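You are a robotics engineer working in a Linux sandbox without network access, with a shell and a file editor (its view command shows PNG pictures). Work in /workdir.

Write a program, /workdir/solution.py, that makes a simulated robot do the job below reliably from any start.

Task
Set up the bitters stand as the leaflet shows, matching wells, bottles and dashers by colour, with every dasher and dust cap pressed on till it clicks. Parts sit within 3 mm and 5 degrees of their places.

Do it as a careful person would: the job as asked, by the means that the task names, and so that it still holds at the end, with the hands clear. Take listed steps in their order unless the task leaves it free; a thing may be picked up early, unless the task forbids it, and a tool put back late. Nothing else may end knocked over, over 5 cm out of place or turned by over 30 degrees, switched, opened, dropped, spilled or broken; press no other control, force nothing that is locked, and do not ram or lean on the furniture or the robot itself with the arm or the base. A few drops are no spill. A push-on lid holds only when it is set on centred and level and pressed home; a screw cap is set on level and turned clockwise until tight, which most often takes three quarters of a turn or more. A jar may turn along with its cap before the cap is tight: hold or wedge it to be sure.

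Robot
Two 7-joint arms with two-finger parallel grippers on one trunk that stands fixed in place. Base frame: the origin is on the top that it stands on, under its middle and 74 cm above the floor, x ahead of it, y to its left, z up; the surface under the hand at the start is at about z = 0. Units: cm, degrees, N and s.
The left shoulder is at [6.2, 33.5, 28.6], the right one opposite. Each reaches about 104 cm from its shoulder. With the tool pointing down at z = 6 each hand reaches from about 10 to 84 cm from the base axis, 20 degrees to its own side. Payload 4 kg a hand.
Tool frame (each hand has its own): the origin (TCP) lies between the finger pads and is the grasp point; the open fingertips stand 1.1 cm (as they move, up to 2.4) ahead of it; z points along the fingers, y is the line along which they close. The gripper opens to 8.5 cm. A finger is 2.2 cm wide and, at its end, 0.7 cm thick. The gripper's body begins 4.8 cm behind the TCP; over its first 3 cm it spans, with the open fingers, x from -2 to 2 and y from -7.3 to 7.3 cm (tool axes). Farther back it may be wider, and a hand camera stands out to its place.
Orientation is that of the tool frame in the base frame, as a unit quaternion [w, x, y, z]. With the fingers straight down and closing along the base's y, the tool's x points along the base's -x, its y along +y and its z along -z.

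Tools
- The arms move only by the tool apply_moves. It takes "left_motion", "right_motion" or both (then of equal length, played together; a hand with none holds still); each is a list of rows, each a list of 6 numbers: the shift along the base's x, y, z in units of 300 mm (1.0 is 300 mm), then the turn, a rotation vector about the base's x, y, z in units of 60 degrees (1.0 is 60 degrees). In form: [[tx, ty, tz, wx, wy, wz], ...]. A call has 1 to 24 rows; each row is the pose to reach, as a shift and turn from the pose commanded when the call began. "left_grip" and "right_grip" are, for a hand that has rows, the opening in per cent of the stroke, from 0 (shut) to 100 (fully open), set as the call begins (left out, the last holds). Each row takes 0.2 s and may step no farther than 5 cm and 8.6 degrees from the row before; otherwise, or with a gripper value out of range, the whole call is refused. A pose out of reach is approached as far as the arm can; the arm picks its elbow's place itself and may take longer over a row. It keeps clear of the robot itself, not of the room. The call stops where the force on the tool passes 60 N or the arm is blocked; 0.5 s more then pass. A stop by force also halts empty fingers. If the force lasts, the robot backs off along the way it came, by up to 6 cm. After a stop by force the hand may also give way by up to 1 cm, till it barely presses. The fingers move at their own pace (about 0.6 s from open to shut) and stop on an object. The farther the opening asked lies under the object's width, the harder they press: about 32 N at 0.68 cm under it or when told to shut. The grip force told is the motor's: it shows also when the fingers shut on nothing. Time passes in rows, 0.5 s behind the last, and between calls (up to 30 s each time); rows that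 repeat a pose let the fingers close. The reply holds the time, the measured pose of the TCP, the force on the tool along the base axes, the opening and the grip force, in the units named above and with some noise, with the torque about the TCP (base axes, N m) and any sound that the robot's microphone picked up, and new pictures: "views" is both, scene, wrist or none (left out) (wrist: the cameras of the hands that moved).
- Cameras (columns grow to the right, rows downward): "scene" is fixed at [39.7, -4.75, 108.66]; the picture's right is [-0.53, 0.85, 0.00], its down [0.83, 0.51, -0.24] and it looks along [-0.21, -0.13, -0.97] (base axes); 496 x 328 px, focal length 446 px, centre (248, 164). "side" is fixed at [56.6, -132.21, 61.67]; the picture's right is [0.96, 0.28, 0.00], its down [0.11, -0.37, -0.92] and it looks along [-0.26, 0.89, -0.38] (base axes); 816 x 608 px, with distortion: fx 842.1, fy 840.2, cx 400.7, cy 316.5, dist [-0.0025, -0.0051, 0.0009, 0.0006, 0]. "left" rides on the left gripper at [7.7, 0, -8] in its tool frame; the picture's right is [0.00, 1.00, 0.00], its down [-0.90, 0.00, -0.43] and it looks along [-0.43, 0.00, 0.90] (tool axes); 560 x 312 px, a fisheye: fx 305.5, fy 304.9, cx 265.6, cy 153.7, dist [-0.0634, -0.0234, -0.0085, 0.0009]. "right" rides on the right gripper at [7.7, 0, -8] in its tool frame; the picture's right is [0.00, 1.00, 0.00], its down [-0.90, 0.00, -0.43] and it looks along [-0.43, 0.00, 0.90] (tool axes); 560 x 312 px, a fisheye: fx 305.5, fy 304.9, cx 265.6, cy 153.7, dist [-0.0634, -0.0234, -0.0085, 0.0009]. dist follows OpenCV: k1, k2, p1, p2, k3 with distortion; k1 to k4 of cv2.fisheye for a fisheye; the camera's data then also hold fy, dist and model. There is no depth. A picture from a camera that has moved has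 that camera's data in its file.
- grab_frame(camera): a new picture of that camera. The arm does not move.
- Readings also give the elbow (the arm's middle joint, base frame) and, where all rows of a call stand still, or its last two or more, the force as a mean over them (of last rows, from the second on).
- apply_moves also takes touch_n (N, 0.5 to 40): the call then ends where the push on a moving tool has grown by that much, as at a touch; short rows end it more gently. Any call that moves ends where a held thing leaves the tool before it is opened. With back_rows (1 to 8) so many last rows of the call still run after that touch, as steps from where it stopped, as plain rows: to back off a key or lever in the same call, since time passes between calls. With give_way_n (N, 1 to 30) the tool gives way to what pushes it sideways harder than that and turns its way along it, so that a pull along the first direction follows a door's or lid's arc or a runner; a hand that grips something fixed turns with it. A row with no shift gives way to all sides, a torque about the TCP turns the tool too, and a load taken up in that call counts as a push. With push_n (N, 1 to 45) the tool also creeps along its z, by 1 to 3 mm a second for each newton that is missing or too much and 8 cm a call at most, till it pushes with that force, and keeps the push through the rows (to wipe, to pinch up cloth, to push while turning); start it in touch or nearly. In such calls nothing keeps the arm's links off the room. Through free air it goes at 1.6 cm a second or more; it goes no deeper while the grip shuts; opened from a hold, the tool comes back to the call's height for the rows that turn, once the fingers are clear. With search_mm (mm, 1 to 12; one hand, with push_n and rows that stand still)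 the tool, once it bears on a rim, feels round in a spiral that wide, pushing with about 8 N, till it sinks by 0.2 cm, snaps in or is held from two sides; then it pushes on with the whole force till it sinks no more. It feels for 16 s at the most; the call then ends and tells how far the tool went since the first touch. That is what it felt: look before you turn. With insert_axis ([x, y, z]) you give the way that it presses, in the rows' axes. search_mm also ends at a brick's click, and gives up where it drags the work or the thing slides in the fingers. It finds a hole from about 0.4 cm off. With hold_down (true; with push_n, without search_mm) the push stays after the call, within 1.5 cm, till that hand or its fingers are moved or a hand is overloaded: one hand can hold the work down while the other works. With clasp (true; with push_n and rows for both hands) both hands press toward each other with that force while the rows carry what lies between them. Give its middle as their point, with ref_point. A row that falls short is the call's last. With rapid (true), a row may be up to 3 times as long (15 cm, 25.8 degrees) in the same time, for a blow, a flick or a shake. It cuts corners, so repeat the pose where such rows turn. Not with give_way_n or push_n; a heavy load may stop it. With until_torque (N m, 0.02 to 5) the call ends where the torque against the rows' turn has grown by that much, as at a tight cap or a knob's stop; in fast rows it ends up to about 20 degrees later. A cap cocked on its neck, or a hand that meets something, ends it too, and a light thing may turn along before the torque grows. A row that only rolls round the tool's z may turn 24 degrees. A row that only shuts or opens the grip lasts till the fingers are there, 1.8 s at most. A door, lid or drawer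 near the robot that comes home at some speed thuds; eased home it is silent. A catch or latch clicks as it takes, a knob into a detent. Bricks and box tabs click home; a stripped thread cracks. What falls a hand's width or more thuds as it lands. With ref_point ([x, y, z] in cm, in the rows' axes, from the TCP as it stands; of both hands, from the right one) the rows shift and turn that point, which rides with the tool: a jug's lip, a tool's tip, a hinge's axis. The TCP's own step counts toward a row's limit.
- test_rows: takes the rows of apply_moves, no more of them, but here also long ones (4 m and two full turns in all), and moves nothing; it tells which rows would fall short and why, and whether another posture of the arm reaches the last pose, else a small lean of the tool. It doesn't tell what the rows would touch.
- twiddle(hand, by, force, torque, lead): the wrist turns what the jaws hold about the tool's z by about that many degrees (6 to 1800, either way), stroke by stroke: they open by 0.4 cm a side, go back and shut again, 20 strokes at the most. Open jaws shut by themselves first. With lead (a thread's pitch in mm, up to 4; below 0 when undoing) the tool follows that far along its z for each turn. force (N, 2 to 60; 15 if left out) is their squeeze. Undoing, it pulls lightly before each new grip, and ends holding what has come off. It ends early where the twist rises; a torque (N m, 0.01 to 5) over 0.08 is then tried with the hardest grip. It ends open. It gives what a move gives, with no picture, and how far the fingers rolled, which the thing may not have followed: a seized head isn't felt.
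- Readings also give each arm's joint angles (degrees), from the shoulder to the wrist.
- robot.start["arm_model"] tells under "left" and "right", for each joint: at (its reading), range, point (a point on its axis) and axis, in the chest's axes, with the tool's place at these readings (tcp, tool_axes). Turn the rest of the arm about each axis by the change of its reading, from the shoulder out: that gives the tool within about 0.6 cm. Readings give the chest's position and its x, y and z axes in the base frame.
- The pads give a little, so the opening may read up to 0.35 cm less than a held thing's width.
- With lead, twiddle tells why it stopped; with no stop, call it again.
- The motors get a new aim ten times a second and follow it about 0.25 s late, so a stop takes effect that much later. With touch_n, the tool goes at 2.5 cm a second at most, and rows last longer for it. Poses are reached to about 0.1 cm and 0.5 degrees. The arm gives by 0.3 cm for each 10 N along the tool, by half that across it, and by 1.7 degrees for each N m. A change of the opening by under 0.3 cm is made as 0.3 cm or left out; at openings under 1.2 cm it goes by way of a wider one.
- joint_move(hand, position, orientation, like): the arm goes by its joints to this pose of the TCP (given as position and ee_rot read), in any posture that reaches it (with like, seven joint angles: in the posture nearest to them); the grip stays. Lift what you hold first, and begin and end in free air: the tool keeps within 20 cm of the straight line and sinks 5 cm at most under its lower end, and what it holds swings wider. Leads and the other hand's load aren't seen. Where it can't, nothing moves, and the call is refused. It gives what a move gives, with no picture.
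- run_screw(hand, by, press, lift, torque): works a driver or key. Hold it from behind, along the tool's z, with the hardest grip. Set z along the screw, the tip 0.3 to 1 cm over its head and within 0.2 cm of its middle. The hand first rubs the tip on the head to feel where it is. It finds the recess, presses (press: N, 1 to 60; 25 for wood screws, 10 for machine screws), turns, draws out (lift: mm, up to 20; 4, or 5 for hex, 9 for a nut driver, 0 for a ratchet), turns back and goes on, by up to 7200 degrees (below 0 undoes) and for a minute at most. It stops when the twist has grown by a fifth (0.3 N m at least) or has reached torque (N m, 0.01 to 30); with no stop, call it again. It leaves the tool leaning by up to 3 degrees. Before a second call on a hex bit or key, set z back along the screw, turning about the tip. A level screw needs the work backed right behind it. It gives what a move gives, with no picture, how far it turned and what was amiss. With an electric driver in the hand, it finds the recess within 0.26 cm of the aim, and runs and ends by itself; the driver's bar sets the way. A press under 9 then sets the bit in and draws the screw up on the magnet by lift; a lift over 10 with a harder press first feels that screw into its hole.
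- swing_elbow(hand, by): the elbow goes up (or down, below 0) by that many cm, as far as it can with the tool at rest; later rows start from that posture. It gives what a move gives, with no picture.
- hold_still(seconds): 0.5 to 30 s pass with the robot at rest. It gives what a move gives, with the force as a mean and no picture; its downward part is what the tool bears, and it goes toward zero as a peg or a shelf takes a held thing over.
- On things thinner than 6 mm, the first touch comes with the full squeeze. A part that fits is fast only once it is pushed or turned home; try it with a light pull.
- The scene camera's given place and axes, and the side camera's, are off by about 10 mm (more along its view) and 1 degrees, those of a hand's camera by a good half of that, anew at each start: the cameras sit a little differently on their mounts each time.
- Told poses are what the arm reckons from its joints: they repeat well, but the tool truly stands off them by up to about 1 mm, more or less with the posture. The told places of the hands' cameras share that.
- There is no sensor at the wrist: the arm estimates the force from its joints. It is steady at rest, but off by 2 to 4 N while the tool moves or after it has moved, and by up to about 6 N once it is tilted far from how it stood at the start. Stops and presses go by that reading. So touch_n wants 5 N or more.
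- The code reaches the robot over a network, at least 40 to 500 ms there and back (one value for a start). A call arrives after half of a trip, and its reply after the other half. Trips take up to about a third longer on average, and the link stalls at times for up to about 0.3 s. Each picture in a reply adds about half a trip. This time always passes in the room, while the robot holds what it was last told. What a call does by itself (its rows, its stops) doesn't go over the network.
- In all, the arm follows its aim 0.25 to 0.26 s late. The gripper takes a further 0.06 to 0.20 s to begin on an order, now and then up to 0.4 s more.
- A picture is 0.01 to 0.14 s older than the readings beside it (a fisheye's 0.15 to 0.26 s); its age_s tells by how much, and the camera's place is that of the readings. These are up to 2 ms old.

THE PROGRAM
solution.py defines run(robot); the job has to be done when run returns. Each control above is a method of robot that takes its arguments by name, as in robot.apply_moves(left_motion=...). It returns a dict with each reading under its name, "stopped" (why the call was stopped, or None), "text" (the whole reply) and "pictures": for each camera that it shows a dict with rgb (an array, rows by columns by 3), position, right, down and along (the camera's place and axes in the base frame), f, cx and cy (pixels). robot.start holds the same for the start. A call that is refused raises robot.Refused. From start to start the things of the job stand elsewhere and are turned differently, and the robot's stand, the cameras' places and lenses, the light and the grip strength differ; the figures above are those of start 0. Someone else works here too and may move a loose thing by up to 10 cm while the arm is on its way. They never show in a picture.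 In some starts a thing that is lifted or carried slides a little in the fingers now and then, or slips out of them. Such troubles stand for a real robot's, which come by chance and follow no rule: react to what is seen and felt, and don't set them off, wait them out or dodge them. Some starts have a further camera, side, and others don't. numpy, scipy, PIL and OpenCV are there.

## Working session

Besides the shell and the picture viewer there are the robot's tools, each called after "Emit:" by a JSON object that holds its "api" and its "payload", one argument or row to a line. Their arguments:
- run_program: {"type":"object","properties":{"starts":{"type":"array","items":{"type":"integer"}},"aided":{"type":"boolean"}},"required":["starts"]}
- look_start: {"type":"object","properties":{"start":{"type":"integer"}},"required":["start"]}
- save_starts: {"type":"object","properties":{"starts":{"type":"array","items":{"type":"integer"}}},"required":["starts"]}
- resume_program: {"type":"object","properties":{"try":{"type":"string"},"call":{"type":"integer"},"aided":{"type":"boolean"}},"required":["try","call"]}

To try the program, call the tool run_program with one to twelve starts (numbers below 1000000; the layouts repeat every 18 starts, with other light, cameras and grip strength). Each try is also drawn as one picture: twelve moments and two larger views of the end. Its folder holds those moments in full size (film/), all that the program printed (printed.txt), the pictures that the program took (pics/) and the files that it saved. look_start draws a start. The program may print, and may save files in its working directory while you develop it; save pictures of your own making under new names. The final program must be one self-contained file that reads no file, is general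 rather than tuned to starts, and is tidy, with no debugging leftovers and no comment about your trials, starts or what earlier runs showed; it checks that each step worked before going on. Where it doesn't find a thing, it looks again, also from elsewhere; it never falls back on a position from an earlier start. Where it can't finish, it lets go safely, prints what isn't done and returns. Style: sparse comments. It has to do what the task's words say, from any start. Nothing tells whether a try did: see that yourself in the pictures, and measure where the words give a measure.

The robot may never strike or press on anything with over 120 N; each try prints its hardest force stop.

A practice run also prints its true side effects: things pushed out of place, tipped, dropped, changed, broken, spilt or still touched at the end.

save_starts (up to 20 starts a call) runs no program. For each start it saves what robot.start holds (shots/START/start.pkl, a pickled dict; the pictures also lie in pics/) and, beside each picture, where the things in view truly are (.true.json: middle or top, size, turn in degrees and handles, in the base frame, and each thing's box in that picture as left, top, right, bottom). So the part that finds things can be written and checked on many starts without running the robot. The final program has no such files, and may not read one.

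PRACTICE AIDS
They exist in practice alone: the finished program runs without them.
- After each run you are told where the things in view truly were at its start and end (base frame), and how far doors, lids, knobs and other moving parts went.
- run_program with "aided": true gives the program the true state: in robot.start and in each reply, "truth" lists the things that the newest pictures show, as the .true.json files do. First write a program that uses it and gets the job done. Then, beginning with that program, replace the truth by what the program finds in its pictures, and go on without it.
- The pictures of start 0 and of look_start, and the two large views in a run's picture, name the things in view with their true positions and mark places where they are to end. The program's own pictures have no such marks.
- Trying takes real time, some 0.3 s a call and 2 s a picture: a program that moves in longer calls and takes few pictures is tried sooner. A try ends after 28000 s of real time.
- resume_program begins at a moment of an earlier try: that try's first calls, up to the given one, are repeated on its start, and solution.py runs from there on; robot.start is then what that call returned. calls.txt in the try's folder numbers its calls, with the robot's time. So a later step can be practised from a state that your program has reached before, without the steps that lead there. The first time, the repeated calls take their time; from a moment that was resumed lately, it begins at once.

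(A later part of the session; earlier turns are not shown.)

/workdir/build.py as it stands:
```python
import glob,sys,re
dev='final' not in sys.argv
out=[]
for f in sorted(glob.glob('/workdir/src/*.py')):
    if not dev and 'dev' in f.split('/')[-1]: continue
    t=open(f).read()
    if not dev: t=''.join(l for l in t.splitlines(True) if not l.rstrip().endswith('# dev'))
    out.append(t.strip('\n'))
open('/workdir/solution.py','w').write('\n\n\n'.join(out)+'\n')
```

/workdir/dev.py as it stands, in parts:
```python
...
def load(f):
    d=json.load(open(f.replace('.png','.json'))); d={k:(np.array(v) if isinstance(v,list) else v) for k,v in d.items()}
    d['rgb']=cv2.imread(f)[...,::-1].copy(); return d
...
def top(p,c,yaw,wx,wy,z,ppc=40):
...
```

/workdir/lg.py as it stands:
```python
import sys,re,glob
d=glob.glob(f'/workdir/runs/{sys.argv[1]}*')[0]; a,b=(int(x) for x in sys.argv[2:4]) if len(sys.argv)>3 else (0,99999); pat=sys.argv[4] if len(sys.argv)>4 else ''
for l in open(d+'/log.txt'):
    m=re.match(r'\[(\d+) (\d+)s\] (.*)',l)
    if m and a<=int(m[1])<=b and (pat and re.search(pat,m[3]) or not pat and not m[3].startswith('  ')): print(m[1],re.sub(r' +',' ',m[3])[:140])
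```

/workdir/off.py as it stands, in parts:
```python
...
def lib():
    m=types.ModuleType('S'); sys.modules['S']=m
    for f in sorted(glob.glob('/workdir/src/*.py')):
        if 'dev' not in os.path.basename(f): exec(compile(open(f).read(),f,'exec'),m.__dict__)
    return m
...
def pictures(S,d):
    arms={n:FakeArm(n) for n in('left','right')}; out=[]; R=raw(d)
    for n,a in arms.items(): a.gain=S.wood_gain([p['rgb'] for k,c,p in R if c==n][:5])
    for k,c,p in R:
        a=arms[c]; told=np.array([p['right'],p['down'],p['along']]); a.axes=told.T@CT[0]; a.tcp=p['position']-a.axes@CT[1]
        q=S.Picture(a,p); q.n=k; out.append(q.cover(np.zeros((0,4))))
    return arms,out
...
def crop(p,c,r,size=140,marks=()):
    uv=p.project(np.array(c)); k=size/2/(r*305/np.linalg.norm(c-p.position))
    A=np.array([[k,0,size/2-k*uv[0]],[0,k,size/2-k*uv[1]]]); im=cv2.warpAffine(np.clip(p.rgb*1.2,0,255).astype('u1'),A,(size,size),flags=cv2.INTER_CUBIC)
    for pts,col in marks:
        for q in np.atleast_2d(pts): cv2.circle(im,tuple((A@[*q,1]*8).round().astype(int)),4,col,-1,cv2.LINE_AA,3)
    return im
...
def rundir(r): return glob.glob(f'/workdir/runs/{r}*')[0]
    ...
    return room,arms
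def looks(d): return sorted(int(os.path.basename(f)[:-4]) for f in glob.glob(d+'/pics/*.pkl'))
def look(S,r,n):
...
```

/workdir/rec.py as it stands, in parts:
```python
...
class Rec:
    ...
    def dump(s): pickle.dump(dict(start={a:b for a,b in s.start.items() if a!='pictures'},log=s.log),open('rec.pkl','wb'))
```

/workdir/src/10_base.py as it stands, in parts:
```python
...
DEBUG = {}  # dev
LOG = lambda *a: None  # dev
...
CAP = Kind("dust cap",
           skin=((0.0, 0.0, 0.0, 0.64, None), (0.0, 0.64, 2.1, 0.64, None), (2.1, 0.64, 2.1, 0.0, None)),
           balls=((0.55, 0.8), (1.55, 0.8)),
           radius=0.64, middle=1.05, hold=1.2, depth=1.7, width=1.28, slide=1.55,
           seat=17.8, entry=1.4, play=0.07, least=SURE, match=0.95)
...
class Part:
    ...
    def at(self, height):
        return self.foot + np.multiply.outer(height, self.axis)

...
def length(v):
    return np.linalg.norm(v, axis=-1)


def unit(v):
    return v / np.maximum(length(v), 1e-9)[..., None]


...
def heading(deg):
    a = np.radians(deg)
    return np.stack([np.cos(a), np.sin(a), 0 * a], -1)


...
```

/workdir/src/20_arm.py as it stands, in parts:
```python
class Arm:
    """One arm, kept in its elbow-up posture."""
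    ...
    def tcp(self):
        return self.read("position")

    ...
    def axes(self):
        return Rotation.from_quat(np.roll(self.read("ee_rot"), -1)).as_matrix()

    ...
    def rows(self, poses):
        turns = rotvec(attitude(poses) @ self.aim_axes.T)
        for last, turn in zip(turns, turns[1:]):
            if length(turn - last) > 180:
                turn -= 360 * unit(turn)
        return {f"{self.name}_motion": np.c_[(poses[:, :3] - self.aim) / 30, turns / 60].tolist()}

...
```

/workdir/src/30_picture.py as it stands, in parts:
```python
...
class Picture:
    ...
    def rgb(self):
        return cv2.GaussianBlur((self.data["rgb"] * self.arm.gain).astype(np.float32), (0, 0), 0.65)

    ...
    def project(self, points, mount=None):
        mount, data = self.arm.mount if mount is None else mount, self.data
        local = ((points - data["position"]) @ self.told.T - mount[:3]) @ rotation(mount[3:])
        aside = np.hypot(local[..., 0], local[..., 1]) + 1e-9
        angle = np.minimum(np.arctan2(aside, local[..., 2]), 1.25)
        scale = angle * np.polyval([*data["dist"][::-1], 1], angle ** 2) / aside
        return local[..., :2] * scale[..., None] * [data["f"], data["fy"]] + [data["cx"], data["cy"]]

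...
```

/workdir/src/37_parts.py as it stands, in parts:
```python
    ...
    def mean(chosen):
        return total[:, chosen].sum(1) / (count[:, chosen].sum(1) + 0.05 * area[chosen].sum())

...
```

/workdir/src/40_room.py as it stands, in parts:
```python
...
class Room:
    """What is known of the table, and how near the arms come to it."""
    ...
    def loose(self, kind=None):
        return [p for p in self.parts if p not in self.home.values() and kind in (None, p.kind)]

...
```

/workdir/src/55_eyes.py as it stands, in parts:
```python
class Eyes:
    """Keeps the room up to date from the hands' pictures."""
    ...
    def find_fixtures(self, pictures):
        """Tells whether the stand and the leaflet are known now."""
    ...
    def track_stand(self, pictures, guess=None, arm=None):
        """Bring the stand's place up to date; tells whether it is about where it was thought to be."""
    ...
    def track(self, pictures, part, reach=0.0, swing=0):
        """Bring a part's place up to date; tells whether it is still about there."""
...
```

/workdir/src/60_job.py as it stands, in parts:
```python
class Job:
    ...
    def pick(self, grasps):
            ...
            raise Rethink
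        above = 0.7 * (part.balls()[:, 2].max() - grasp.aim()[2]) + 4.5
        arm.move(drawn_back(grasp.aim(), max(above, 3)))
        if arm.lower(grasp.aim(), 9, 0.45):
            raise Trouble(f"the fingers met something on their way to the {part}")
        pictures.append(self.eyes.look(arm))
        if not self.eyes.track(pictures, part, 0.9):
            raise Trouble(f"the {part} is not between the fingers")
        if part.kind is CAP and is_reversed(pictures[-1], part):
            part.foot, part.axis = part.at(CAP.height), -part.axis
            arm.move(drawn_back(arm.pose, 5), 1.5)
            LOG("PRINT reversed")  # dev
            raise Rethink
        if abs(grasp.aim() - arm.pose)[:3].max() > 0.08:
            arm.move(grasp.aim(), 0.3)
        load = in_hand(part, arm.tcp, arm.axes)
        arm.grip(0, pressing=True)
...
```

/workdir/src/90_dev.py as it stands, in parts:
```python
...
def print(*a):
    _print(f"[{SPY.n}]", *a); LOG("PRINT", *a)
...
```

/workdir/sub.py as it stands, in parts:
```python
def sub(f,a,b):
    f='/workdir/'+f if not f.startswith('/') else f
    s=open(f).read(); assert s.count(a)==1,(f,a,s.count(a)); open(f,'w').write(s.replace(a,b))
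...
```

View /workdir/v/c233.png

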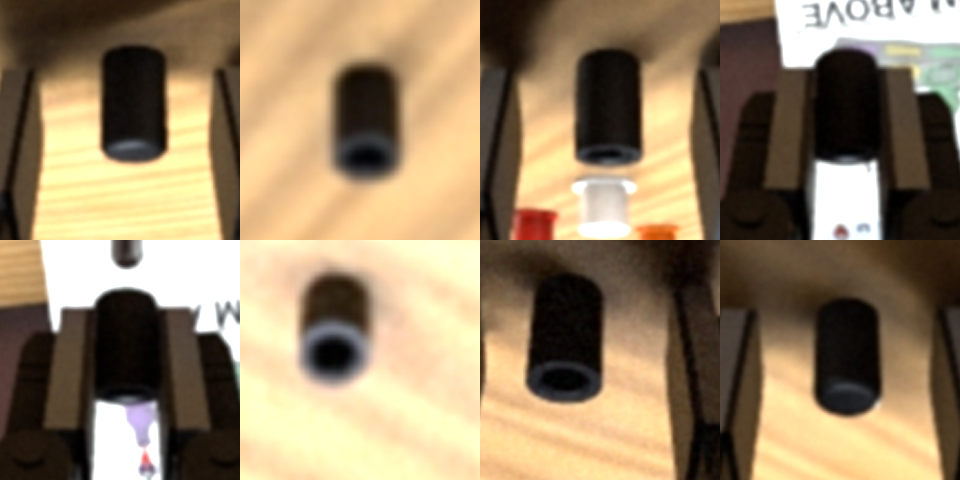

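```bash
cd /workdir && grep -n "def is_reversed" -A 12 src/37_parts.py && cat > /tmp/rev.py <<'E'
from off import *
import re
S=lib()
def ratio(picture,cap):
    view=S.unit(picture.position-cap.centre); side=S.unit(np.cross(cap.axis,view))
    spokes=S.heading(np.arange(0,360,15))[:,:2]@[side,np.cross(cap.axis,side)]
    pixels=picture.project(cap.at(S.CAP.height)+np.multiply.outer([0.15,0.5],spokes))
    middle,rim=cv2.remap(picture.rgb.mean(-1),pixels.astype(np.float32),None,cv2.INTER_LINEAR)+2
    return float(view@cap.axis),float(np.percentile(rim,25)/middle.mean())
runs=sorted(os.path.basename(d) for d in glob.glob('/workdir/runs/0[234]*') if os.path.exists(d+'/log.txt') and glob.glob(d+'/pics/*.pkl'))
runs=[r for r in runs if r>='026'][int(sys.argv[1])::2]
out=[]
for r in runs:
    d=rundir(r); L=looks(d)
    for l in open(d+'/log.txt'):
        m=re.match(r'\[(\d+) (\d+)s\] pick black dust cap',l)
        if not m: continue
        try:
            ks=[k for k in L if k>=int(m[1])][:2]
            (p0,room0),(p1,room)=[look(S,r,k) for k in ks]
            if p0.arm.load or p1.arm.load or p1.tcp[2]>9: continue
            cap=min(room.loose(S.CAP),key=lambda c:S.length(c.centre-p1.tcp))
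            if S.length(cap.centre-p1.tcp)>3: continue
            a=ratio(p0,cap)
            ok=S.Eyes(None,room).track([p0,p1],cap,0.9)
            if not ok: continue
            t=cap.at(2.1)
            out.append((r,ks,bool(cap.lying),a,ratio(p0,cap),ratio(p1,cap),crop(p0,t,1.3,80),crop(p1,t,1.3,80)))
        except Exception as e: print(r,m[1],repr(e)[:80])
    pickle.dump(out,open(f'/tmp/rev{sys.argv[1]}.pkl','wb'))
print(len(out))
E
(OMP_NUM_THREADS=1 timeout 540 ./py /tmp/rev.py 0 > /tmp/rev0.txt 2>&1 &) ; OMP_NUM_THREADS=1 timeout 540 ./py /tmp/rev.py 1 > /tmp/rev1.txt 2>&1; sleep 25; tail -n 4 /tmp/rev0.txt /tmp/rev1.txt
cat > /tmp/rev2.py <<'E'
import pickle,numpy as np,cv2
O=pickle.load(open('/tmp/rev0.pkl','rb'))+pickle.load(open('/tmp/rev1.pkl','rb'))
print(len(O))
U=[o for o in O if o[3][0]>0.5 or o[5][0]>0.5]
U.sort(key=lambda o:-max(o[3][1]*(o[3][0]>.5),o[4][1]*(o[4][0]>.5),o[5][1]*(o[5][0]>.5)))
for o in U[:24]: print(o[0],o[1],'L' if o[2] else 'U',np.round(o[3:6],2).tolist())
up=[o for o in O if not o[2]]
print('upright',len(up),'close view too slanted',sum(o[5][0]<=.5 for o in up),'far too slanted',sum(o[3][0]<=.5 for o in up))
print(np.percentile([o[3][1] for o in up],[0,5,50,90,95,98]).round(2),np.percentile([o[4][1] for o in up],[0,5,50,90,95,98]).round(2))
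ims=[cv2.convertScaleAbs(np.vstack(o[6:8]),alpha=1.5) for o in U[:24]]
cv2.imwrite('/workdir/v/rev.png',np.vstack([np.hstack(ims[:12]),np.hstack(ims[12:])])[...,::-1])
E
./py /tmp/rev2.py
```

```text
174:def is_reversed(picture, cap):
175-    """Whether the dark bore of a cap shows in what is thought to be its top."""
176-    view = unit(picture.position - cap.centre)
177-    side = unit(np.cross(cap.axis, view))
178-    spokes = heading(np.arange(0, 360, 15))[:, :2] @ [side, np.cross(cap.axis, side)]
179-    pixels = picture.project(cap.at(CAP.height) + np.multiply.outer([0.15, 0.5], spokes))
180-    middle, rim = cv2.remap(picture.rgb.mean(-1), pixels.astype(np.float32), None, cv2.INTER_LINEAR) + 2
181-    DEBUG["bore"] = view @ cap.axis, np.percentile(rim, 25) / middle.mean(), middle.mean()  # dev
182-    LOG("bore", np.round(DEBUG["bore"], 2))  # dev
183-    return view @ cap.axis > 0.5 and np.percentile(rim, 25) > 1.4 * middle.mean()
184-
185-
186-def fit_part(pictures, part, doubt, pivot=UP, turn=0.0):
==> /tmp/rev0.txt <==
156

==> /tmp/rev1.txt <==
154
310
037_start74 [1025, 1028] U [[0.96, 12.47], [0.96, 8.44], [0.79, 7.79]]
037_start74 [978, 981] U [[0.97, 9.6], [0.96, 6.06], [0.8, 7.78]]
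037_start74 [881, 884] U [[0.97, 8.13], [0.96, 3.68], [0.81, 5.94]]
037_start74 [664, 667] U [[0.87, 7.33], [0.86, 5.14], [0.62, 7.43]]
037_start74 [533, 536] U [[0.86, 6.41], [0.86, 3.18], [0.62, 4.42]]
037_start74 [929, 932] U [[0.96, 3.59], [0.96, 3.21], [0.79, 5.94]]
037_start74 [831, 834] U [[0.96, 1.88], [0.96, 2.4], [0.78, 5.12]]
029_start36 [152, 156] L [[0.86, 2.49], [0.86, 2.14], [0.99, 4.74]]
029_start44 [201, 204] L [[0.69, 1.06], [0.69, 1.23], [0.89, 3.28]]
037_start74 [654, 657] U [[0.96, 2.59], [0.96, 3.0], [0.8, 2.11]]
029_start41 [149, 152] L [[0.7, 0.88], [0.7, 1.09], [0.9, 2.73]]
029_start39 [148, 151] L [[0.69, 1.24], [0.69, 1.36], [0.9, 2.53]]
029_start40 [141, 144] L [[0.72, 1.03], [0.72, 1.03], [0.92, 2.0]]
037_start74 [752, 756] L [[0.5, 1.78], [0.5, 1.39], [0.14, 1.0]]
037_start74 [701, 704] L [[0.86, 1.59], [0.86, 1.47], [0.98, 0.8]]
029_start37 [148, 151] L [[0.69, 1.01], [0.69, 1.11], [0.9, 1.47]]
039_start89 [737, 740] U [[0.68, 1.2], [0.68, 1.25], [0.38, 1.3]]
028_start53 [588, 591] U [[0.7, 1.23], [0.7, 1.25], [0.44, 1.12]]
042_start161 [744, 747] U [[0.7, 1.25], [0.7, 1.14], [0.41, 1.06]]
044_start181 [352, 355] U [[0.96, 0.69], [0.96, 0.66], [0.79, 1.25]]
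037_start89 [608, 611] U [[0.68, 1.23], [0.68, 1.22], [0.38, 1.32]]
039_start89 [764, 767] U [[0.68, 1.2], [0.68, 1.23], [0.38, 1.35]]
039_start98 [533, 536] U [[0.96, 0.63], [0.96, 0.61], [0.78, 1.22]]
037_start89 [635, 638] U [[0.68, 1.15], [0.68, 1.19], [0.38, 1.23]]
upright 290 close view too slanted 22 far too slanted 12
[0.41 0.63 0.76 1.07 1.22 2.81] [0.51 0.6  0.76 1.04 1.22 3.04]
```

View /workdir/v/rev.png

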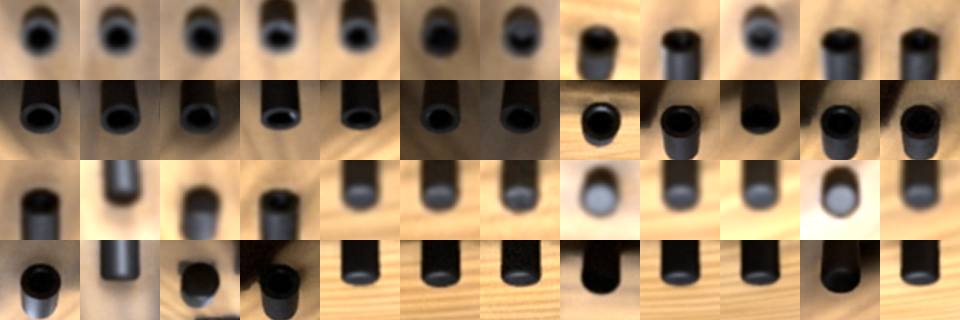

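```bash
cd /workdir && grep -n "is_reversed" src/*.py scen/*.py; grep -n "DEBUG" src/*.py; ./py - <<'E'
from sub import sub
sub('src/37_parts.py','''def is_reversed(picture, cap):
    """Whether the dark bore of a cap shows in what is thought to be its top."""
''','''def bore_contrast(picture, cap):
    """How many times brighter than its middle the rim of a cap's upper end looks."""
''')
sub('src/37_parts.py','''    DEBUG["bore"] = view @ cap.axis, np.percentile(rim, 25) / middle.mean(), middle.mean()  # dev
    LOG("bore", np.round(DEBUG["bore"], 2))  # dev
    return view @ cap.axis > 0.5 and np.percentile(rim, 25) > 1.4 * middle.mean()
''','''    LOG("bore", np.round([view @ cap.axis, np.percentile(rim, 25) / middle.mean(), middle.mean()], 2))  # dev
    return np.percentile(rim, 25) / middle.mean() if view @ cap.axis > 0.5 else 1.0


def is_reversed(far, near, cap):
    """Whether the dark bore of a cap shows in what is thought to be its top."""
    return bore_contrast(near, cap) > 1.4 or cap.upright and bore_contrast(far, cap) > 1.6
''')
sub('src/60_job.py','is_reversed(pictures[-1], part)','is_reversed(*pictures, part)')
E
cat > /tmp/r233b.py <<'E'
from off import *
S=lib(); d=rundir('047_start233')
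calls=[l.split() for l in open(d+'/calls.txt')]
grabs=[int(c[0]) for c in calls if c[-1]=='grab_frame']
fake,P=pictures(S,d); P=[p for p in P if p.n>0]
for g,p in zip(grabs,P): p.call=g
class R: pass
r=R(); r.start=pickle.load(open('/workdir/shots/17/start.pkl','rb'))
arms=[S.Arm(r,n) for n in('left','right')]; A={a.name:a for a in arms}
for a in arms: a.gain=fake[a.name].gain
for p in P: p.arm=A[p.arm.name]
room=S.Room(arms); eyes=S.Eyes(r,room)
k=next(i for i,p in enumerate(P) if p.tcp[2]<16)-1
print(eyes.find_fixtures(P[:10]),k)
for a in arms: print(eyes.track_stand([p for p in P[:k] if p.arm is a],arm=a),a.mount)
by={p.call:p for p in P}
for a,b in((555,558),(603,606),(772,775),(840,843)):
    q=by[b]; q.opening=by[a].opening=3.5
    t=q.tcp+1.7*q.axes[:,2]; cap=S.Part(S.CAP,'black',t*[1,1,0]); room.parts=[cap]
    ok=eyes.track([by[a],q],cap,0.9)
    print(a,ok,cap.foot,S.bore_contrast(by[a],cap),S.bore_contrast(q,cap),S.is_reversed(by[a],q,cap))
E
./py /tmp/r233b.py
```

```text
src/37_parts.py:174:def is_reversed(picture, cap):
src/60_job.py:125:        if part.kind is CAP and is_reversed(pictures[-1], part):
src/10_base.py:31:DEBUG = {}  # dev
src/37_parts.py:181:    DEBUG["bore"] = view @ cap.axis, np.percentile(rim, 25) / middle.mean(), middle.mean()  # dev
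src/37_parts.py:182:    LOG("bore", np.round(DEBUG["bore"], 2))  # dev
src/37_parts.py:222:    DEBUG["fit"] = sights, x  # dev
True 26
True [ 0.56  0.22  0.29 -0.53 -0.09 -0.31]
True [-0.03 -0.32 -0.9  -0.36 -0.09  0.21]
555 True [76.42  0.56 -0.09] 1.1022707 1.0 False
603 True [ 86.29 -12.68   0.05] 2.058738 1.0 True
772 True [72.79  3.74  0.03] 10.801219 3.0552835 True
840 True [39.05 -9.99 -0.06] 0.8597037 1.2067829 False
```

```bash
cd /workdir && python3 build.py && python3 -m py_compile solution.py && echo ok
```

```text
ok
```

Emit:
{"api": "run_program", "payload": {
  "starts": [233,208],
  "aided": false
}}

```text
start 233: the program ran to its end; ended at 892 s after 599 calls; force stops 0; side effects: none; picture: runs/048_start233/film.png
truly, at the start (base frame, cm): bitters stand middle [47.4, 5.0, 2.1], turned 4.0 degrees; red bitters bottle middle [27.6, -24.6, 6.8], turned -80.0 degrees; green bitters bottle middle [11.4, 5.1, 6.8], turned 90.0 degrees; yellow bitters bottle middle [6.2, -15.6, 6.8], turned -166.0 degrees; purple bitters bottle middle [25.4, 9.7, 6.8], turned 126.0 degrees; red dasher middle [74.9, -4.7, 3.0], turned -14.0 degrees; dust cap middle [54.2, -2.6, 1.1], turned -120.0 degrees; green dasher middle [50.5, -2.6, 1.3], turned 2.0 degrees; dust cap middle [76.3, 0.5, 1.1], turned 148.0 degrees; yellow dasher middle [68.5, -9.3, 3.6], turned -173.0 degrees; dust cap middle [70.6, -2.9, 1.1], turned -76.0 degrees; purple dasher middle [56.0, -2.9, 1.3], turned -1.0 degrees; dust cap middle [71.8, 9.1, 1.1], turned -129.0 degrees; leaflet middle [46.5, 28.0, 13.3], turned 0.0 degrees; drying block middle [59.9, -10.3, 1.0], turned 7.0 degrees
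truly, at the end (base frame, cm): bitters stand middle [47.4, 5.0, 2.1], turned 4.0 degrees; red bitters bottle middle [36.4, 4.1, 8.0], turned -79.0 degrees; green bitters bottle middle [43.8, 4.7, 8.0], turned 90.0 degrees; yellow bitters bottle middle [51.2, 5.1, 8.0], turned -169.0 degrees; purple bitters bottle middle [58.5, 5.7, 8.0], turned 126.0 degrees; red dasher middle [36.4, 4.1, 16.3], turned -74.0 degrees; dust cap middle [36.4, 4.1, 18.9], turned -114.0 degrees; green dasher middle [43.8, 4.7, 16.3], turned -18.0 degrees; dust cap middle [58.5, 5.7, 18.9], turned 135.0 degrees; yellow dasher middle [51.2, 5.1, 16.3], turned -173.0 degrees; dust cap middle [51.2, 5.1, 18.9], turned -100.0 degrees; purple dasher middle [58.5, 5.7, 16.3], turned 57.0 degrees; dust cap middle [43.8, 4.7, 18.9], turned -129.0 degrees
[599] end: home 12, sim 892s real 749s cpu 107s

start 208: the program ran to its end; ended at 771 s after 500 calls; force stops 0; side effects: none; picture: runs/048_start208/film.png
truly, at the start (base frame, cm): bitters stand middle [41.2, 7.2, 2.1], turned -8.0 degrees; red bitters bottle middle [26.0, -12.1, 6.8], turned 8.0 degrees; green bitters bottle middle [12.8, -8.4, 6.8], turned -126.0 degrees; yellow bitters bottle middle [8.0, -16.7, 6.8], turned 73.0 degrees; purple bitters bottle middle [15.3, -0.1, 6.8], turned 12.0 degrees; red dasher middle [50.2, -5.4, 3.6], turned 178.0 degrees; dust cap middle [57.5, -10.7, 1.1], turned -100.0 degrees; green dasher middle [55.1, -15.1, 3.0], turned 94.0 degrees; dust cap middle [63.7, -0.7, 1.1], turned 155.0 degrees; yellow dasher middle [64.2, -8.8, 3.0], turned 72.0 degrees; dust cap middle [67.7, 10.6, 1.1], turned -14.0 degrees; purple dasher middle [43.2, -14.7, 1.4], turned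 2.0 degrees; dust cap middle [71.3, 19.1, 1.1], turned 106.0 degrees; leaflet middle [42.3, 28.0, 13.3], turned 11.0 degrees; drying block middle [47.3, -5.3, 1.0], turned -2.0 degrees
truly, at the end (base frame, cm): bitters stand middle [41.2, 7.2, 2.1], turned -8.0 degrees; red bitters bottle middle [30.2, 8.8, 8.0], turned 7.0 degrees; green bitters bottle middle [37.5, 7.8, 8.0], turned -149.0 degrees; yellow bitters bottle middle [45.0, 6.7, 8.0], turned 72.0 degrees; purple bitters bottle middle [52.2, 5.7, 8.0], turned 12.0 degrees; red dasher middle [30.2, 8.8, 16.3], turned 178.0 degrees; dust cap middle [30.2, 8.8, 18.9], turned -101.0 degrees; green dasher middle [37.5, 7.8, 16.3], turned 104.0 degrees; dust cap middle [37.5, 7.8, 18.9], turned 156.0 degrees; yellow dasher middle [45.0, 6.7, 16.3], turned 42.0 degrees; dust cap middle [45.0, 6.7, 18.9], turned 2.0 degrees; purple dasher middle [52.2, 5.7, 16.3], turned 146.0 degrees; dust cap middle [52.2, 5.7, 18.9], turned 106.0 degrees
[500] end: home 12, sim 770s real 692s cpu 120s
```

```bash
cd /workdir && ./py - <<'E'
import pickle,glob
f=sorted(glob.glob('runs/048_start233/state_*.pkl'))[-1]
st=pickle.load(open(f,'rb'))
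st['parts']=[p for p in st['parts'] if p[0]!='dust cap' or p[4] in('red','green','yellow')]
print([(p[0],p[1],p[4]) for p in st['parts']],st['busy'])
st['n']=565; st['busy']='right'
pickle.dump(st,open('/workdir/v/st233.pkl','wb'))
open('resume.txt','w').write('/workdir/v/st233.pkl\n')
E
```

```text
[('bottle', 'red', 'red'), ('bottle', 'yellow', 'yellow'), ('bottle', 'purple', 'purple'), ('bottle', 'green', 'green'), ('dasher', 'yellow', 'yellow'), ('dasher', 'red', 'red'), ('dasher', 'green', 'green'), ('dasher', 'purple', 'purple'), ('dust cap', 'black', 'red'), ('dust cap', 'black', 'green'), ('dust cap', 'black', 'yellow')] left
```

Emit:
{"api": "resume_program", "payload": {
  "try": "047_start233",
  "call": 565,
  "aided": false
}}

```text
start 233: the program ran to its end; ended at 1199 s after 201 calls; force stops 0; side effects: none; picture: runs/049_start233/film.png
truly, at the start (base frame, cm): bitters stand middle [47.4, 5.0, 2.1], turned 4.0 degrees; red bitters bottle middle [27.6, -24.6, 6.8], turned -80.0 degrees; green bitters bottle middle [11.4, 5.1, 6.8], turned 90.0 degrees; yellow bitters bottle middle [6.2, -15.6, 6.8], turned -166.0 degrees; purple bitters bottle middle [25.4, 9.7, 6.8], turned 126.0 degrees; red dasher middle [74.9, -4.7, 3.0], turned -14.0 degrees; dust cap middle [54.2, -2.6, 1.1], turned -120.0 degrees; green dasher middle [50.5, -2.6, 1.3], turned 2.0 degrees; dust cap middle [76.3, 0.5, 1.1], turned 148.0 degrees; yellow dasher middle [68.5, -9.3, 3.6], turned -173.0 degrees; dust cap middle [70.6, -2.9, 1.1], turned -76.0 degrees; purple dasher middle [56.0, -2.9, 1.3], turned -1.0 degrees; dust cap middle [71.8, 9.1, 1.1], turned -129.0 degrees; leaflet middle [46.5, 28.0, 13.3], turned 0.0 degrees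; drying block middle [59.9, -10.3, 1.0], turned 7.0 degrees
truly, at the end (base frame, cm): bitters stand middle [47.4, 5.0, 2.1], turned 4.0 degrees; red bitters bottle middle [36.3, 4.2, 8.0], turned -80.0 degrees; green bitters bottle middle [43.7, 4.6, 8.0], turned 90.0 degrees; yellow bitters bottle middle [51.1, 5.3, 8.0], turned -166.0 degrees; purple bitters bottle middle [58.5, 5.9, 8.0], turned 123.0 degrees; red dasher middle [36.3, 4.2, 16.3], turned -51.0 degrees; dust cap middle [36.3, 4.2, 18.9], turned -102.0 degrees; green dasher middle [43.7, 4.6, 16.3], turned -65.0 degrees; dust cap middle [58.5, 5.9, 18.9], turned 92.0 degrees; yellow dasher middle [51.1, 5.3, 16.3], turned 171.0 degrees; dust cap middle [43.7, 4.6, 18.9], turned -79.0 degrees; purple dasher middle [58.5, 5.9, 16.3], turned -3.0 degrees; dust cap middle [51.1, 5.3, 18.9], turned -129.0 degrees
[566] Setback: a dust cap is missing.
[616] Setback: the black dust cap is no longer where it was.
[766] end: home 12, sim 1199s real 238s cpu 36s
```

```bash
cd /workdir && python3 lg.py 049_start233 566 770 | cut -c1-150; grep -A3 "stock" runs/049_start233/log.txt | cut -c1-120
```

```text
566 PRINT Setback: a dust cap is missing.
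595 fit_stand [47.52 4.97 4.34] 634 0.87
595 check black dust cap 0.79 0.98
595 check black dust cap 0.79 0.86
595 check black dust cap 0.8 0.7
595 check purple dasher 0.68 0.73
595 check black dust cap 0.24 0.33
595 block [ 60.2 -10.3 6. ] 0.6964823
595 stock 12 
606 pick black dust cap right [ 85.6 -13.1 2.8 30. -30. ] 3.5 8.2
607 track black dust cap [ 0. -0.04 -0.01] 0.83 0.98
610 track black dust cap [-0.03 0. 0.04] 0.92 0.88
610 bore [ 0.38 0.83 27.64]
610 bore [ 0.68 2.02 13.51]
611 PRINT reversed
611 shift black dust cap [ 70. -22. 0.] 105.0
615 pick black dust cap right [ 85.3 -12.1 2.7 150. 45. ] 3.5 5.9
616 track black dust cap [0. 0. 0.] 0.0 0.0
616 PRINT Setback: the black dust cap is no longer where it was.
640 fit_stand [47.54 4.95 4.27] 681 0.89
640 check black dust cap 0.78 0.86
640 check black dust cap 0.73 0.79
640 check black dust cap 0.77 0.83
640 check purple dasher 0.74 0.82
640 check black dust cap 0.18 0.31
640 block [ 60.2 -10.3 6. ] 0.66501355
640 stock 11
673 fit_stand [47.53 4.95 4.32] 1238 0.87
673 check black dust cap 0.82 0.73
673 check black dust cap 0.8 0.7
673 check black dust cap 0.73 0.65
673 check purple dasher 0.8 0.73
673 check black dust cap 0.21 0.3
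673 block [ 60.2 -10.3 6. ] 0.74101305
673 stock 12 
677 pick black dust cap right [ 85.5 -12.5 2.8 345. -30. ] 3.5 9.2
678 track black dust cap [-0.07 -0.07 -0.01] 0.77 0.98
681 track black dust cap [-0.01 0. 0.04] 0.92 0.94
681 bore [ 0.38 0.9 31.08]
681 bore [ 0.68 2.52 15.54]
682 PRINT reversed
682 shift black dust cap [ 66. -23. 0.] 285.0
687 pick black dust cap right [ 85.2 -12.1 2.7 330. -45. ] 3.5 6.1
688 track black dust cap [-0.03 0.03 -0.01] 0.74 0.98
691 track black dust cap [ 0.03 -0.02 -0.01] 0.88 0.81
691 bore [-0.13 1.07 26.01]
692 grip 1.31 44.8 [-0.54 0.06 1.25]
698 load [-0.03 0.02 -0.02] 0.0 0.88 1.31
700 set down 0.5796209925606397 0.5
703 shift black dust cap [ 66. -23. 0.] None
707 pick black dust cap right [ 65.7 -22. 2.8 285.1 -30. ] 3.5 6.8
708 track black dust cap [ 0.16 -0.57 -0.01] 0.89 0.98
712 track black dust cap [0.02 0.03 0.08] 0.94 0.93
712 bore [0.92 0.78 6.57]
713 grip 1.31 44.9 [-0.73 0.08 2.78]
719 load [-0.05 0.08 -0. ] 0.0 0.78 1.31
722 set down 0.10360879454785632 1.1
730 pick black dust cap right [ 66. -22.6 2.8 270. -15. ] 3.5 10.3
731 track black dust cap [ 0.09 0.02 -0.01] 0.8 0.98
734 track black dust cap [-0.03 -0.03 -0.13] 0.85 0.68
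734 bore [0.6 0.85 4.07]
734 bore [ 0.85 0.88 60.95]
735 grip 1.28 44.1 [ 0.32 -0.09 3.04]
741 load [-0.02 0.02 0.02] -0.0 0.94 1.28
741 track purple dasher [ 0.12 0.17 -0. ] 0.71 0.89
743 load [-0.08 -0.01 -0.04] 0.0 0.94 1.28
743 track purple dasher [ 0.02 -0.01 -0. ] 0.8 0.9
746 feel [0. 0.] dz 0.02 [-0.4 0.4 0.8] [0.07 0.01]
747 press 20 [-0.3 -0.1 8.5] 20.76 0
748 apply_moves heard: snap
748 press 23 [-2.1 -1. 14.4] 20.66 1
752 track black dust cap [-0.09 -0.02 -0.06] 0.95 0.93
763 fit_stand [47.56 4.91 4.37] 341 0.93
763 check black dust cap 0.8 0.99
763 check black dust cap 0.88 0.98
763 check black dust cap 0.82 0.97
763 check black dust cap 0.92 0.96
766 PRINT end: home 12, sim 1199s real 238s cpu 36s
[595 917s] stock 12 
    black dust cap [ 86.3 -12.6   0. ] [0. 0. 1.]
[606 939s] pick black dust cap right [ 85.6 -13.1   2.8  30.  -30. ] 3.5 8.2
[607 939s]    dust cap black [ 86.3 -12.7  -0. ] 0.83 0.98 0.83 [0. 0. 1.] False
--
[640 993s] stock 11
[673 1050s] fit_stand [47.53  4.95  4.32]  1238 0.87
[673 1050s] check black dust cap 0.82 0.73
[673 1050s] check black dust cap 0.8 0.7
--
[673 1050s] stock 12 
    black dust cap [ 86.4 -12.7   0.1] [0. 0. 1.]
[677 1059s] pick black dust cap right [ 85.5 -12.5   2.8 345.  -30. ] 3.5 9.2
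[678 1059s]    dust cap black [ 86.3 -12.8  -0. ] 0.77 0.98 0.77 [0. 0. 1.] False
```

```bash
cd /workdir && ls src && python3 build.py final && python3 -m py_compile solution.py && diff solution.py final_v1.py.bak; grep -c -E "LOG\(|DEBUG|# dev" solution.py; awk 'length>120' solution.py | wc -l; md5sum solution.py; cp solution.py final_v3.py.bak
```

```text
10_base.py
20_arm.py
30_picture.py
35_fixtures.py
37_parts.py
40_room.py
45_routes.py
50_plans.py
55_eyes.py
60_job.py
90_dev.py
813,814c813
<         if kind is not CAP or gap_between(part.balls(), balls) > -0.7:  # the stand's dark sides look like caps
<             yield part, (score + 2 * agreement) / 3 - 0.05 * part.lying - 0.05 * leans
---
>         yield part, (score + 2 * agreement) / 3 - 0.05 * part.lying - 0.05 * leans
889,890c888,889
< def bore_contrast(picture, cap):
<     """How many times brighter than its middle the rim of a cap's upper end looks."""
---
> def is_reversed(picture, cap):
>     """Whether the dark bore of a cap shows in what is thought to be its top."""
896,901c895
<     return np.percentile(rim, 25) / middle.mean() if view @ cap.axis > 0.5 else 1.0
< 
< 
< def is_reversed(far, near, cap):
<     """Whether the dark bore of a cap shows in what is thought to be its top."""
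<     return bore_contrast(near, cap) > 1.4 or cap.upright and bore_contrast(far, cap) > 1.6
---
>     return view @ cap.axis > 0.5 and np.percentile(rim, 25) > 1.4 * middle.mean()
1621c1615
<         if part.kind is CAP and is_reversed(*pictures, part):
---
>         if part.kind is CAP and is_reversed(pictures[-1], part):
0
0
16917e78eda9c39ec32974a65a06bacb  solution.py
```

Emit:
{"api": "run_program", "payload": {
  "starts": [234,235,236,237,238,239],
  "aided": false
}}

```text
start 234: the program ran to its end; ended at 854 s after 458 calls; force stops 0; side effects: none; picture: runs/050_start234/film.png
truly, at the start (base frame, cm): bitters stand middle [27.5, -4.1, 2.1], turned -44.0 degrees; red bitters bottle middle [7.2, -8.4, 6.8], turned -96.0 degrees; green bitters bottle middle [11.7, 20.4, 6.8], turned 31.0 degrees; yellow bitters bottle middle [1.3, 13.4, 6.8], turned 135.0 degrees; purple bitters bottle middle [10.0, 0.2, 6.8], turned -137.0 degrees; red dasher middle [32.5, -21.8, 3.0], turned 101.0 degrees; dust cap middle [48.5, -25.8, 1.1], turned 154.0 degrees; green dasher middle [19.8, -18.5, 3.0], turned -2.0 degrees; dust cap middle [45.3, -19.9, 1.1], turned 112.0 degrees; yellow dasher middle [40.1, -47.6, 3.0], turned 103.0 degrees; dust cap middle [44.3, -24.4, 1.1], turned 92.0 degrees; purple dasher middle [32.8, -29.6, 3.6], turned 135.0 degrees; dust cap middle [53.0, -26.5, 1.1], turned 146.0 degrees; leaflet middle [42.4, 8.3, 13.3], turned -42.0 degrees; white button middle [53.6, -51.1, 0.9], turned -45.0 degrees; red button middle [57.5, -54.9, 0.9], turned -45.0 degrees
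truly, at the end (base frame, cm): bitters stand middle [27.5, -4.1, 2.1], turned -44.0 degrees; red bitters bottle middle [19.6, 3.5, 8.0], turned -94.0 degrees; green bitters bottle middle [25.0, -1.6, 8.0], turned 31.0 degrees; yellow bitters bottle middle [30.2, -6.7, 8.0], turned 135.0 degrees; purple bitters bottle middle [35.6, -11.9, 8.0], turned -136.0 degrees; red dasher middle [19.6, 3.5, 16.3], turned 72.0 degrees; dust cap middle [19.6, 3.5, 18.9], turned -146.0 degrees; green dasher middle [25.0, -1.6, 16.3], turned -2.0 degrees; dust cap middle [25.0, -1.6, 18.9], turned 112.0 degrees; yellow dasher middle [30.2, -6.7, 16.3], turned 103.0 degrees; dust cap middle [30.2, -6.7, 18.9], turned 92.0 degrees; purple dasher middle [35.6, -11.9, 16.3], turned 135.0 degrees; dust cap middle [35.6, -11.9, 18.9], turned 147.0 degrees

start 235: the program ran to its end; ended at 852 s after 499 calls; force stops 0; side effects: none; picture: runs/050_start235/film.png
truly, at the start (base frame, cm): bitters stand middle [36.3, 3.6, 2.1], turned -88.0 degrees; red bitters bottle middle [15.3, 9.8, 6.8], turned 122.0 degrees; green bitters bottle middle [26.4, 32.5, 6.8], turned 2.0 degrees; yellow bitters bottle middle [16.5, 18.6, 6.8], turned -1.0 degrees; purple bitters bottle middle [27.5, 23.7, 6.8], turned -34.0 degrees; red dasher middle [26.5, -16.2, 3.0], turned 30.0 degrees; dust cap middle [44.2, -22.0, 1.1], turned 70.0 degrees; green dasher middle [28.4, -9.3, 3.0], turned -94.0 degrees; dust cap middle [28.2, -35.9, 1.1], turned 5.0 degrees; yellow dasher middle [8.1, -20.8, 3.0], turned 32.0 degrees; dust cap middle [49.3, -17.9, 1.1], turned -148.0 degrees; purple dasher middle [17.0, -7.6, 3.6], turned 92.0 degrees; dust cap middle [40.7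, -18.6, 1.1], turned 34.0 degrees; leaflet middle [58.2, 14.4, 13.3], turned -83.0 degrees; nozzle middle [36.3, -48.6, 2.5], turned 172.0 degrees; blue button middle [27.6, -44.0, 0.9], turned -90.0 degrees
truly, at the end (base frame, cm): bitters stand middle [36.3, 3.6, 2.1], turned -88.0 degrees; red bitters bottle middle [35.8, 14.7, 8.0], turned 122.0 degrees; green bitters bottle middle [36.1, 7.3, 8.0], turned 2.0 degrees; yellow bitters bottle middle [36.4, 0.0, 8.0], turned -2.0 degrees; purple bitters bottle middle [36.7, -7.4, 8.0], turned -34.0 degrees; red dasher middle [35.8, 14.7, 16.3], turned 59.0 degrees; dust cap middle [36.4, 0.0, 18.9], turned 38.0 degrees; green dasher middle [36.1, 7.3, 16.3], turned -139.0 degrees; dust cap middle [36.7, -7.4, 18.9], turned 5.0 degrees; yellow dasher middle [36.4, 0.0, 16.3], turned 48.0 degrees; dust cap middle [36.1, 7.3, 18.9], turned -148.0 degrees; purple dasher middle [36.7, -7.4, 16.3], turned 92.0 degrees; dust cap middle [35.8, 14.7, 18.9], turned 34.0 degrees
Setback: the fingers did not close on the black dust cap.

start 236: the program ran to its end; ended at 1016 s after 522 calls; force stops 0; side effects: none; picture: runs/050_start236/film.png
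truly, at the start (base frame, cm): bitters stand middle [39.9, -2.1, 2.1], turned 90.0 degrees; red bitters bottle middle [28.3, 5.6, 6.8], turned 19.0 degrees; green bitters bottle middle [36.5, 23.6, 6.8], turned -39.0 degrees; yellow bitters bottle middle [14.8, 20.4, 6.8], turned 63.0 degrees; purple bitters bottle middle [24.5, 15.8, 6.8], turned 35.0 degrees; red dasher middle [8.7, -20.8, 3.0], turned 108.0 degrees; dust cap middle [27.3, -16.0, 1.1], turned 77.0 degrees; green dasher middle [25.3, -7.5, 3.0], turned 15.0 degrees; dust cap middle [42.8, -31.2, 1.1], turned 54.0 degrees; yellow dasher middle [15.6, -32.7, 3.0], turned -167.0 degrees; dust cap middle [41.0, -20.5, 1.1], turned 104.0 degrees; purple dasher middle [16.2, -13.3, 3.0], turned 33.0 degrees; dust cap middle [33.3, -29.2, 1.1], turned -86.0 degrees; leaflet middle [58.6, -5.5, 13.3], turned -85.0 degrees; nozzle middle [36.3, -58.6, 2.5], turned 172.0 degrees; nozzle rest middle [36.3, -59.5, 0.7], turned -90.0 degrees
truly, at the end (base frame, cm): bitters stand middle [39.9, -2.1, 2.1], turned 90.0 degrees; red bitters bottle middle [39.8, -13.2, 8.0], turned 18.0 degrees; green bitters bottle middle [39.8, -5.8, 8.0], turned -39.0 degrees; yellow bitters bottle middle [40.0, 1.7, 8.0], turned 62.0 degrees; purple bitters bottle middle [40.1, 8.9, 8.0], turned 35.0 degrees; red dasher middle [39.8, -13.2, 16.3], turned 108.0 degrees; dust cap middle [39.8, -13.2, 18.9], turned 77.0 degrees; green dasher middle [39.8, -5.8, 16.3], turned 14.0 degrees; dust cap middle [39.8, -5.8, 18.9], turned 54.0 degrees; yellow dasher middle [40.0, 1.7, 16.3], turned -122.0 degrees; dust cap middle [40.1, 8.9, 18.9], turned 104.0 degrees; purple dasher middle [40.1, 8.9, 16.3], turned 33.0 degrees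; dust cap middle [40.0, 1.7, 18.9], turned -81.0 degrees
Setback: the black dust cap is not between the fingers.

start 237: the program ran to its end; ended at 744 s after 471 calls; force stops 0; side effects: none; picture: runs/050_start237/film.png
truly, at the start (base frame, cm): bitters stand middle [32.0, -3.2, 2.1], turned -88.0 degrees; red bitters bottle middle [12.8, 13.1, 6.8], turned 125.0 degrees; green bitters bottle middle [26.7, 33.0, 6.8], turned 97.0 degrees; yellow bitters bottle middle [8.5, 24.3, 6.8], turned -171.0 degrees; purple bitters bottle middle [39.3, 19.9, 6.8], turned -46.0 degrees; red dasher middle [29.1, -22.8, 3.0], turned -155.0 degrees; dust cap middle [41.7, -18.9, 1.1], turned 123.0 degrees; green dasher middle [21.3, -9.8, 3.0], turned 75.0 degrees; dust cap middle [39.3, -36.8, 1.1], turned -154.0 degrees; yellow dasher middle [30.4, -34.9, 1.3], turned -91.0 degrees; dust cap middle [51.2, -22.6, 1.1], turned -123.0 degrees; purple dasher middle [16.1, -18.4, 3.0], turned 147.0 degrees; dust cap middle [37.4, -27.3, 1.1], turned -175.0 degrees; leaflet middle [58.5, 3.0, 13.3], turned -95.0 degrees; nozzle middle [36.3, -58.6, 2.5], turned 172.0 degrees; nozzle rest middle [36.3, -59.5, 0.7], turned -90.0 degrees
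truly, at the end (base frame, cm): bitters stand middle [32.0, -3.2, 2.1], turned -88.0 degrees; red bitters bottle middle [31.6, 7.9, 8.0], turned 124.0 degrees; green bitters bottle middle [31.9, 0.6, 8.0], turned 97.0 degrees; yellow bitters bottle middle [32.1, -6.9, 8.0], turned 158.0 degrees; purple bitters bottle middle [32.5, -14.3, 8.0], turned -61.0 degrees; red dasher middle [31.6, 7.9, 16.3], turned -145.0 degrees; dust cap middle [31.6, 7.9, 18.9], turned 124.0 degrees; green dasher middle [31.9, 0.6, 16.3], turned 75.0 degrees; dust cap middle [31.9, 0.6, 18.9], turned -153.0 degrees; yellow dasher middle [32.1, -6.9, 16.3], turned 18.0 degrees; dust cap middle [32.5, -14.3, 18.9], turned -63.0 degrees; purple dasher middle [32.5, -14.3, 16.3], turned 147.0 degrees; dust cap middle [32.1, -6.9, 18.9], turned -176.0 degrees

start 238: the program ran to its end; ended at 929 s after 461 calls; force stops 0; side effects: none; picture: runs/050_start238/film.png
truly, at the start (base frame, cm): bitters stand middle [42.1, 0.7, 2.1], turned 93.0 degrees; red bitters bottle middle [18.2, 7.3, 6.8], turned 58.0 degrees; green bitters bottle middle [23.0, 21.3, 6.8], turned -77.0 degrees; yellow bitters bottle middle [27.4, 41.7, 6.8], turned 47.0 degrees; purple bitters bottle middle [29.9, 13.8, 6.8], turned 83.0 degrees; red dasher middle [16.5, -18.7, 3.0], turned -88.0 degrees; dust cap middle [27.6, -12.9, 1.1], turned -13.0 degrees; green dasher middle [11.0, 6.8, 3.0], turned -71.0 degrees; dust cap middle [44.8, -18.6, 1.1], turned 43.0 degrees; yellow dasher middle [28.3, -28.5, 3.0], turned -99.0 degrees; dust cap middle [32.9, -10.2, 1.1], turned 83.0 degrees; purple dasher middle [27.5, -2.6, 3.0], turned 49.0 degrees; dust cap middle [42.6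, -32.9, 1.1], turned -53.0 degrees; nozzle middle [36.3, -48.6, 2.5], turned 172.0 degrees; leaflet middle [59.1, 3.9, 13.3], turned -92.0 degrees; nozzle rest middle [36.3, -49.5, 0.7], turned -90.0 degrees
truly, at the end (base frame, cm): bitters stand middle [42.1, 0.7, 2.1], turned 93.0 degrees; red bitters bottle middle [42.7, -10.4, 8.0], turned 53.0 degrees; green bitters bottle middle [42.4, -3.0, 8.0], turned -78.0 degrees; yellow bitters bottle middle [41.9, 4.3, 8.0], turned 63.0 degrees; purple bitters bottle middle [41.5, 11.7, 8.0], turned 83.0 degrees; red dasher middle [42.7, -10.4, 16.3], turned -88.0 degrees; dust cap middle [42.7, -10.4, 18.9], turned -14.0 degrees; green dasher middle [42.4, -3.0, 16.3], turned -71.0 degrees; dust cap middle [41.5, 11.7, 18.9], turned 41.0 degrees; yellow dasher middle [41.9, 4.3, 16.3], turned -99.0 degrees; dust cap middle [42.4, -3.0, 18.9], turned 84.0 degrees; purple dasher middle [41.5, 11.7, 16.3], turned 57.0 degrees; dust cap middle [41.9, 4.3, 18.9], turned -38.0 degrees

start 239: the program ran to its end; ended at 689 s after 445 calls; force stops 0; side effects: none; picture: runs/050_start239/film.png
truly, at the start (base frame, cm): bitters stand middle [39.4, 5.3, 2.1], turned -88.0 degrees; red bitters bottle middle [15.6, 29.6, 6.8], turned -131.0 degrees; green bitters bottle middle [32.8, 44.6, 6.8], turned -107.0 degrees; yellow bitters bottle middle [24.2, 38.2, 6.8], turned -70.0 degrees; purple bitters bottle middle [27.2, 16.2, 6.8], turned 5.0 degrees; red dasher middle [12.4, -10.7, 3.0], turned 161.0 degrees; dust cap middle [40.9, -22.3, 1.1], turned 98.0 degrees; green dasher middle [29.2, -7.1, 3.0], turned 142.0 degrees; dust cap middle [30.1, -15.6, 1.1], turned 93.0 degrees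; yellow dasher middle [13.4, -21.2, 3.0], turned -20.0 degrees; dust cap middle [35.9, -21.6, 1.1], turned -171.0 degrees; purple dasher middle [30.6, -0.1, 3.0], turned -82.0 degrees; dust cap middle [48.1, -20.5, 1.1], turned 171.0 degrees; leaflet middle [59.3, 8.4, 13.3], turned -85.0 degrees; drying block middle [22.3, -17.0, 1.0], turned -90.0 degrees; nozzle middle [36.3, -48.6, 2.5], turned 172.0 degrees
truly, at the end (base frame, cm): bitters stand middle [39.4, 5.3, 2.1], turned -88.0 degrees; red bitters bottle middle [39.0, 16.4, 8.0], turned -100.0 degrees; green bitters bottle middle [39.2, 8.9, 8.0], turned -106.0 degrees; yellow bitters bottle middle [39.6, 1.6, 8.0], turned -40.0 degrees; purple bitters bottle middle [39.7, -5.8, 8.0], turned 5.0 degrees; red dasher middle [39.0, 16.4, 16.3], turned 161.0 degrees; dust cap middle [39.6, 1.6, 18.9], turned 97.0 degrees; green dasher middle [39.2, 8.9, 16.3], turned 144.0 degrees; dust cap middle [39.0, 16.4, 18.9], turned 93.0 degrees; yellow dasher middle [39.6, 1.6, 16.3], turned -20.0 degrees; dust cap middle [39.2, 8.9, 18.9], turned -171.0 degrees; purple dasher middle [39.7, -5.8, 16.3], turned -82.0 degrees; dust cap middle [39.7, -5.8, 18.9], turned 171.0 degrees
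```

```bash
cd /workdir && cat > /tmp/gone.py <<'E'
from off import *
S=lib(); rows=[]
for r in sys.argv[1:]:
    d=rundir(r)
    calls=[l.split() for l in open(d+'/calls.txt')]
    grabs=[int(c[0]) for c in calls if c[-1]=='grab_frame']
    fake,P=pictures(S,d); P=[p for p in P if p.n>0]
    for g,p in zip(grabs,P): p.call=g
    h=[int(c[0]) for c in calls if c[-1]=='hold_still'][0]
    a,b=[p for p in P if p.call<h][-2:]
    t=b.tcp+1.7*b.axes[:,2]
    later=[(p.call,(p.tcp+1.7*p.axes[:,2]).round(1).tolist()) for p in P if p.call>h and p.tcp[2]<5]
    print(r,'aimed at',t.round(1),'later picks',later)
    after=min((p for p in P if h<p.call<h+45 and p.tcp[2]>22),key=lambda p:S.length(p.project(t)-[280,130]))
    rows.append(np.hstack([crop(a,t,11,230,[(a.project(t),(255,0,255))]),crop(b,t,6,230,[(b.project(t),(255,0,255))]),crop(after,t,14,230,[(after.project(t),(255,0,255))])]))
cv2.imwrite('/workdir/v/gone.png',np.vstack(rows)[...,::-1])
E
./py /tmp/gone.py 050_start235 050_start236
```

```text
050_start235 aimed at [ 44.2 -21.9   1.2] later picks [(441, [49.0, -27.2, 1.1]), (468, [28.3, -35.8, 1.2])]
050_start236 aimed at [ 33.3 -29.3   1.2] later picks [(437, [42.8, -31.2, 1.2]), (464, [38.1, -27.1, 1.2]), (491, [41.0, -20.6, 1.1])]
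```

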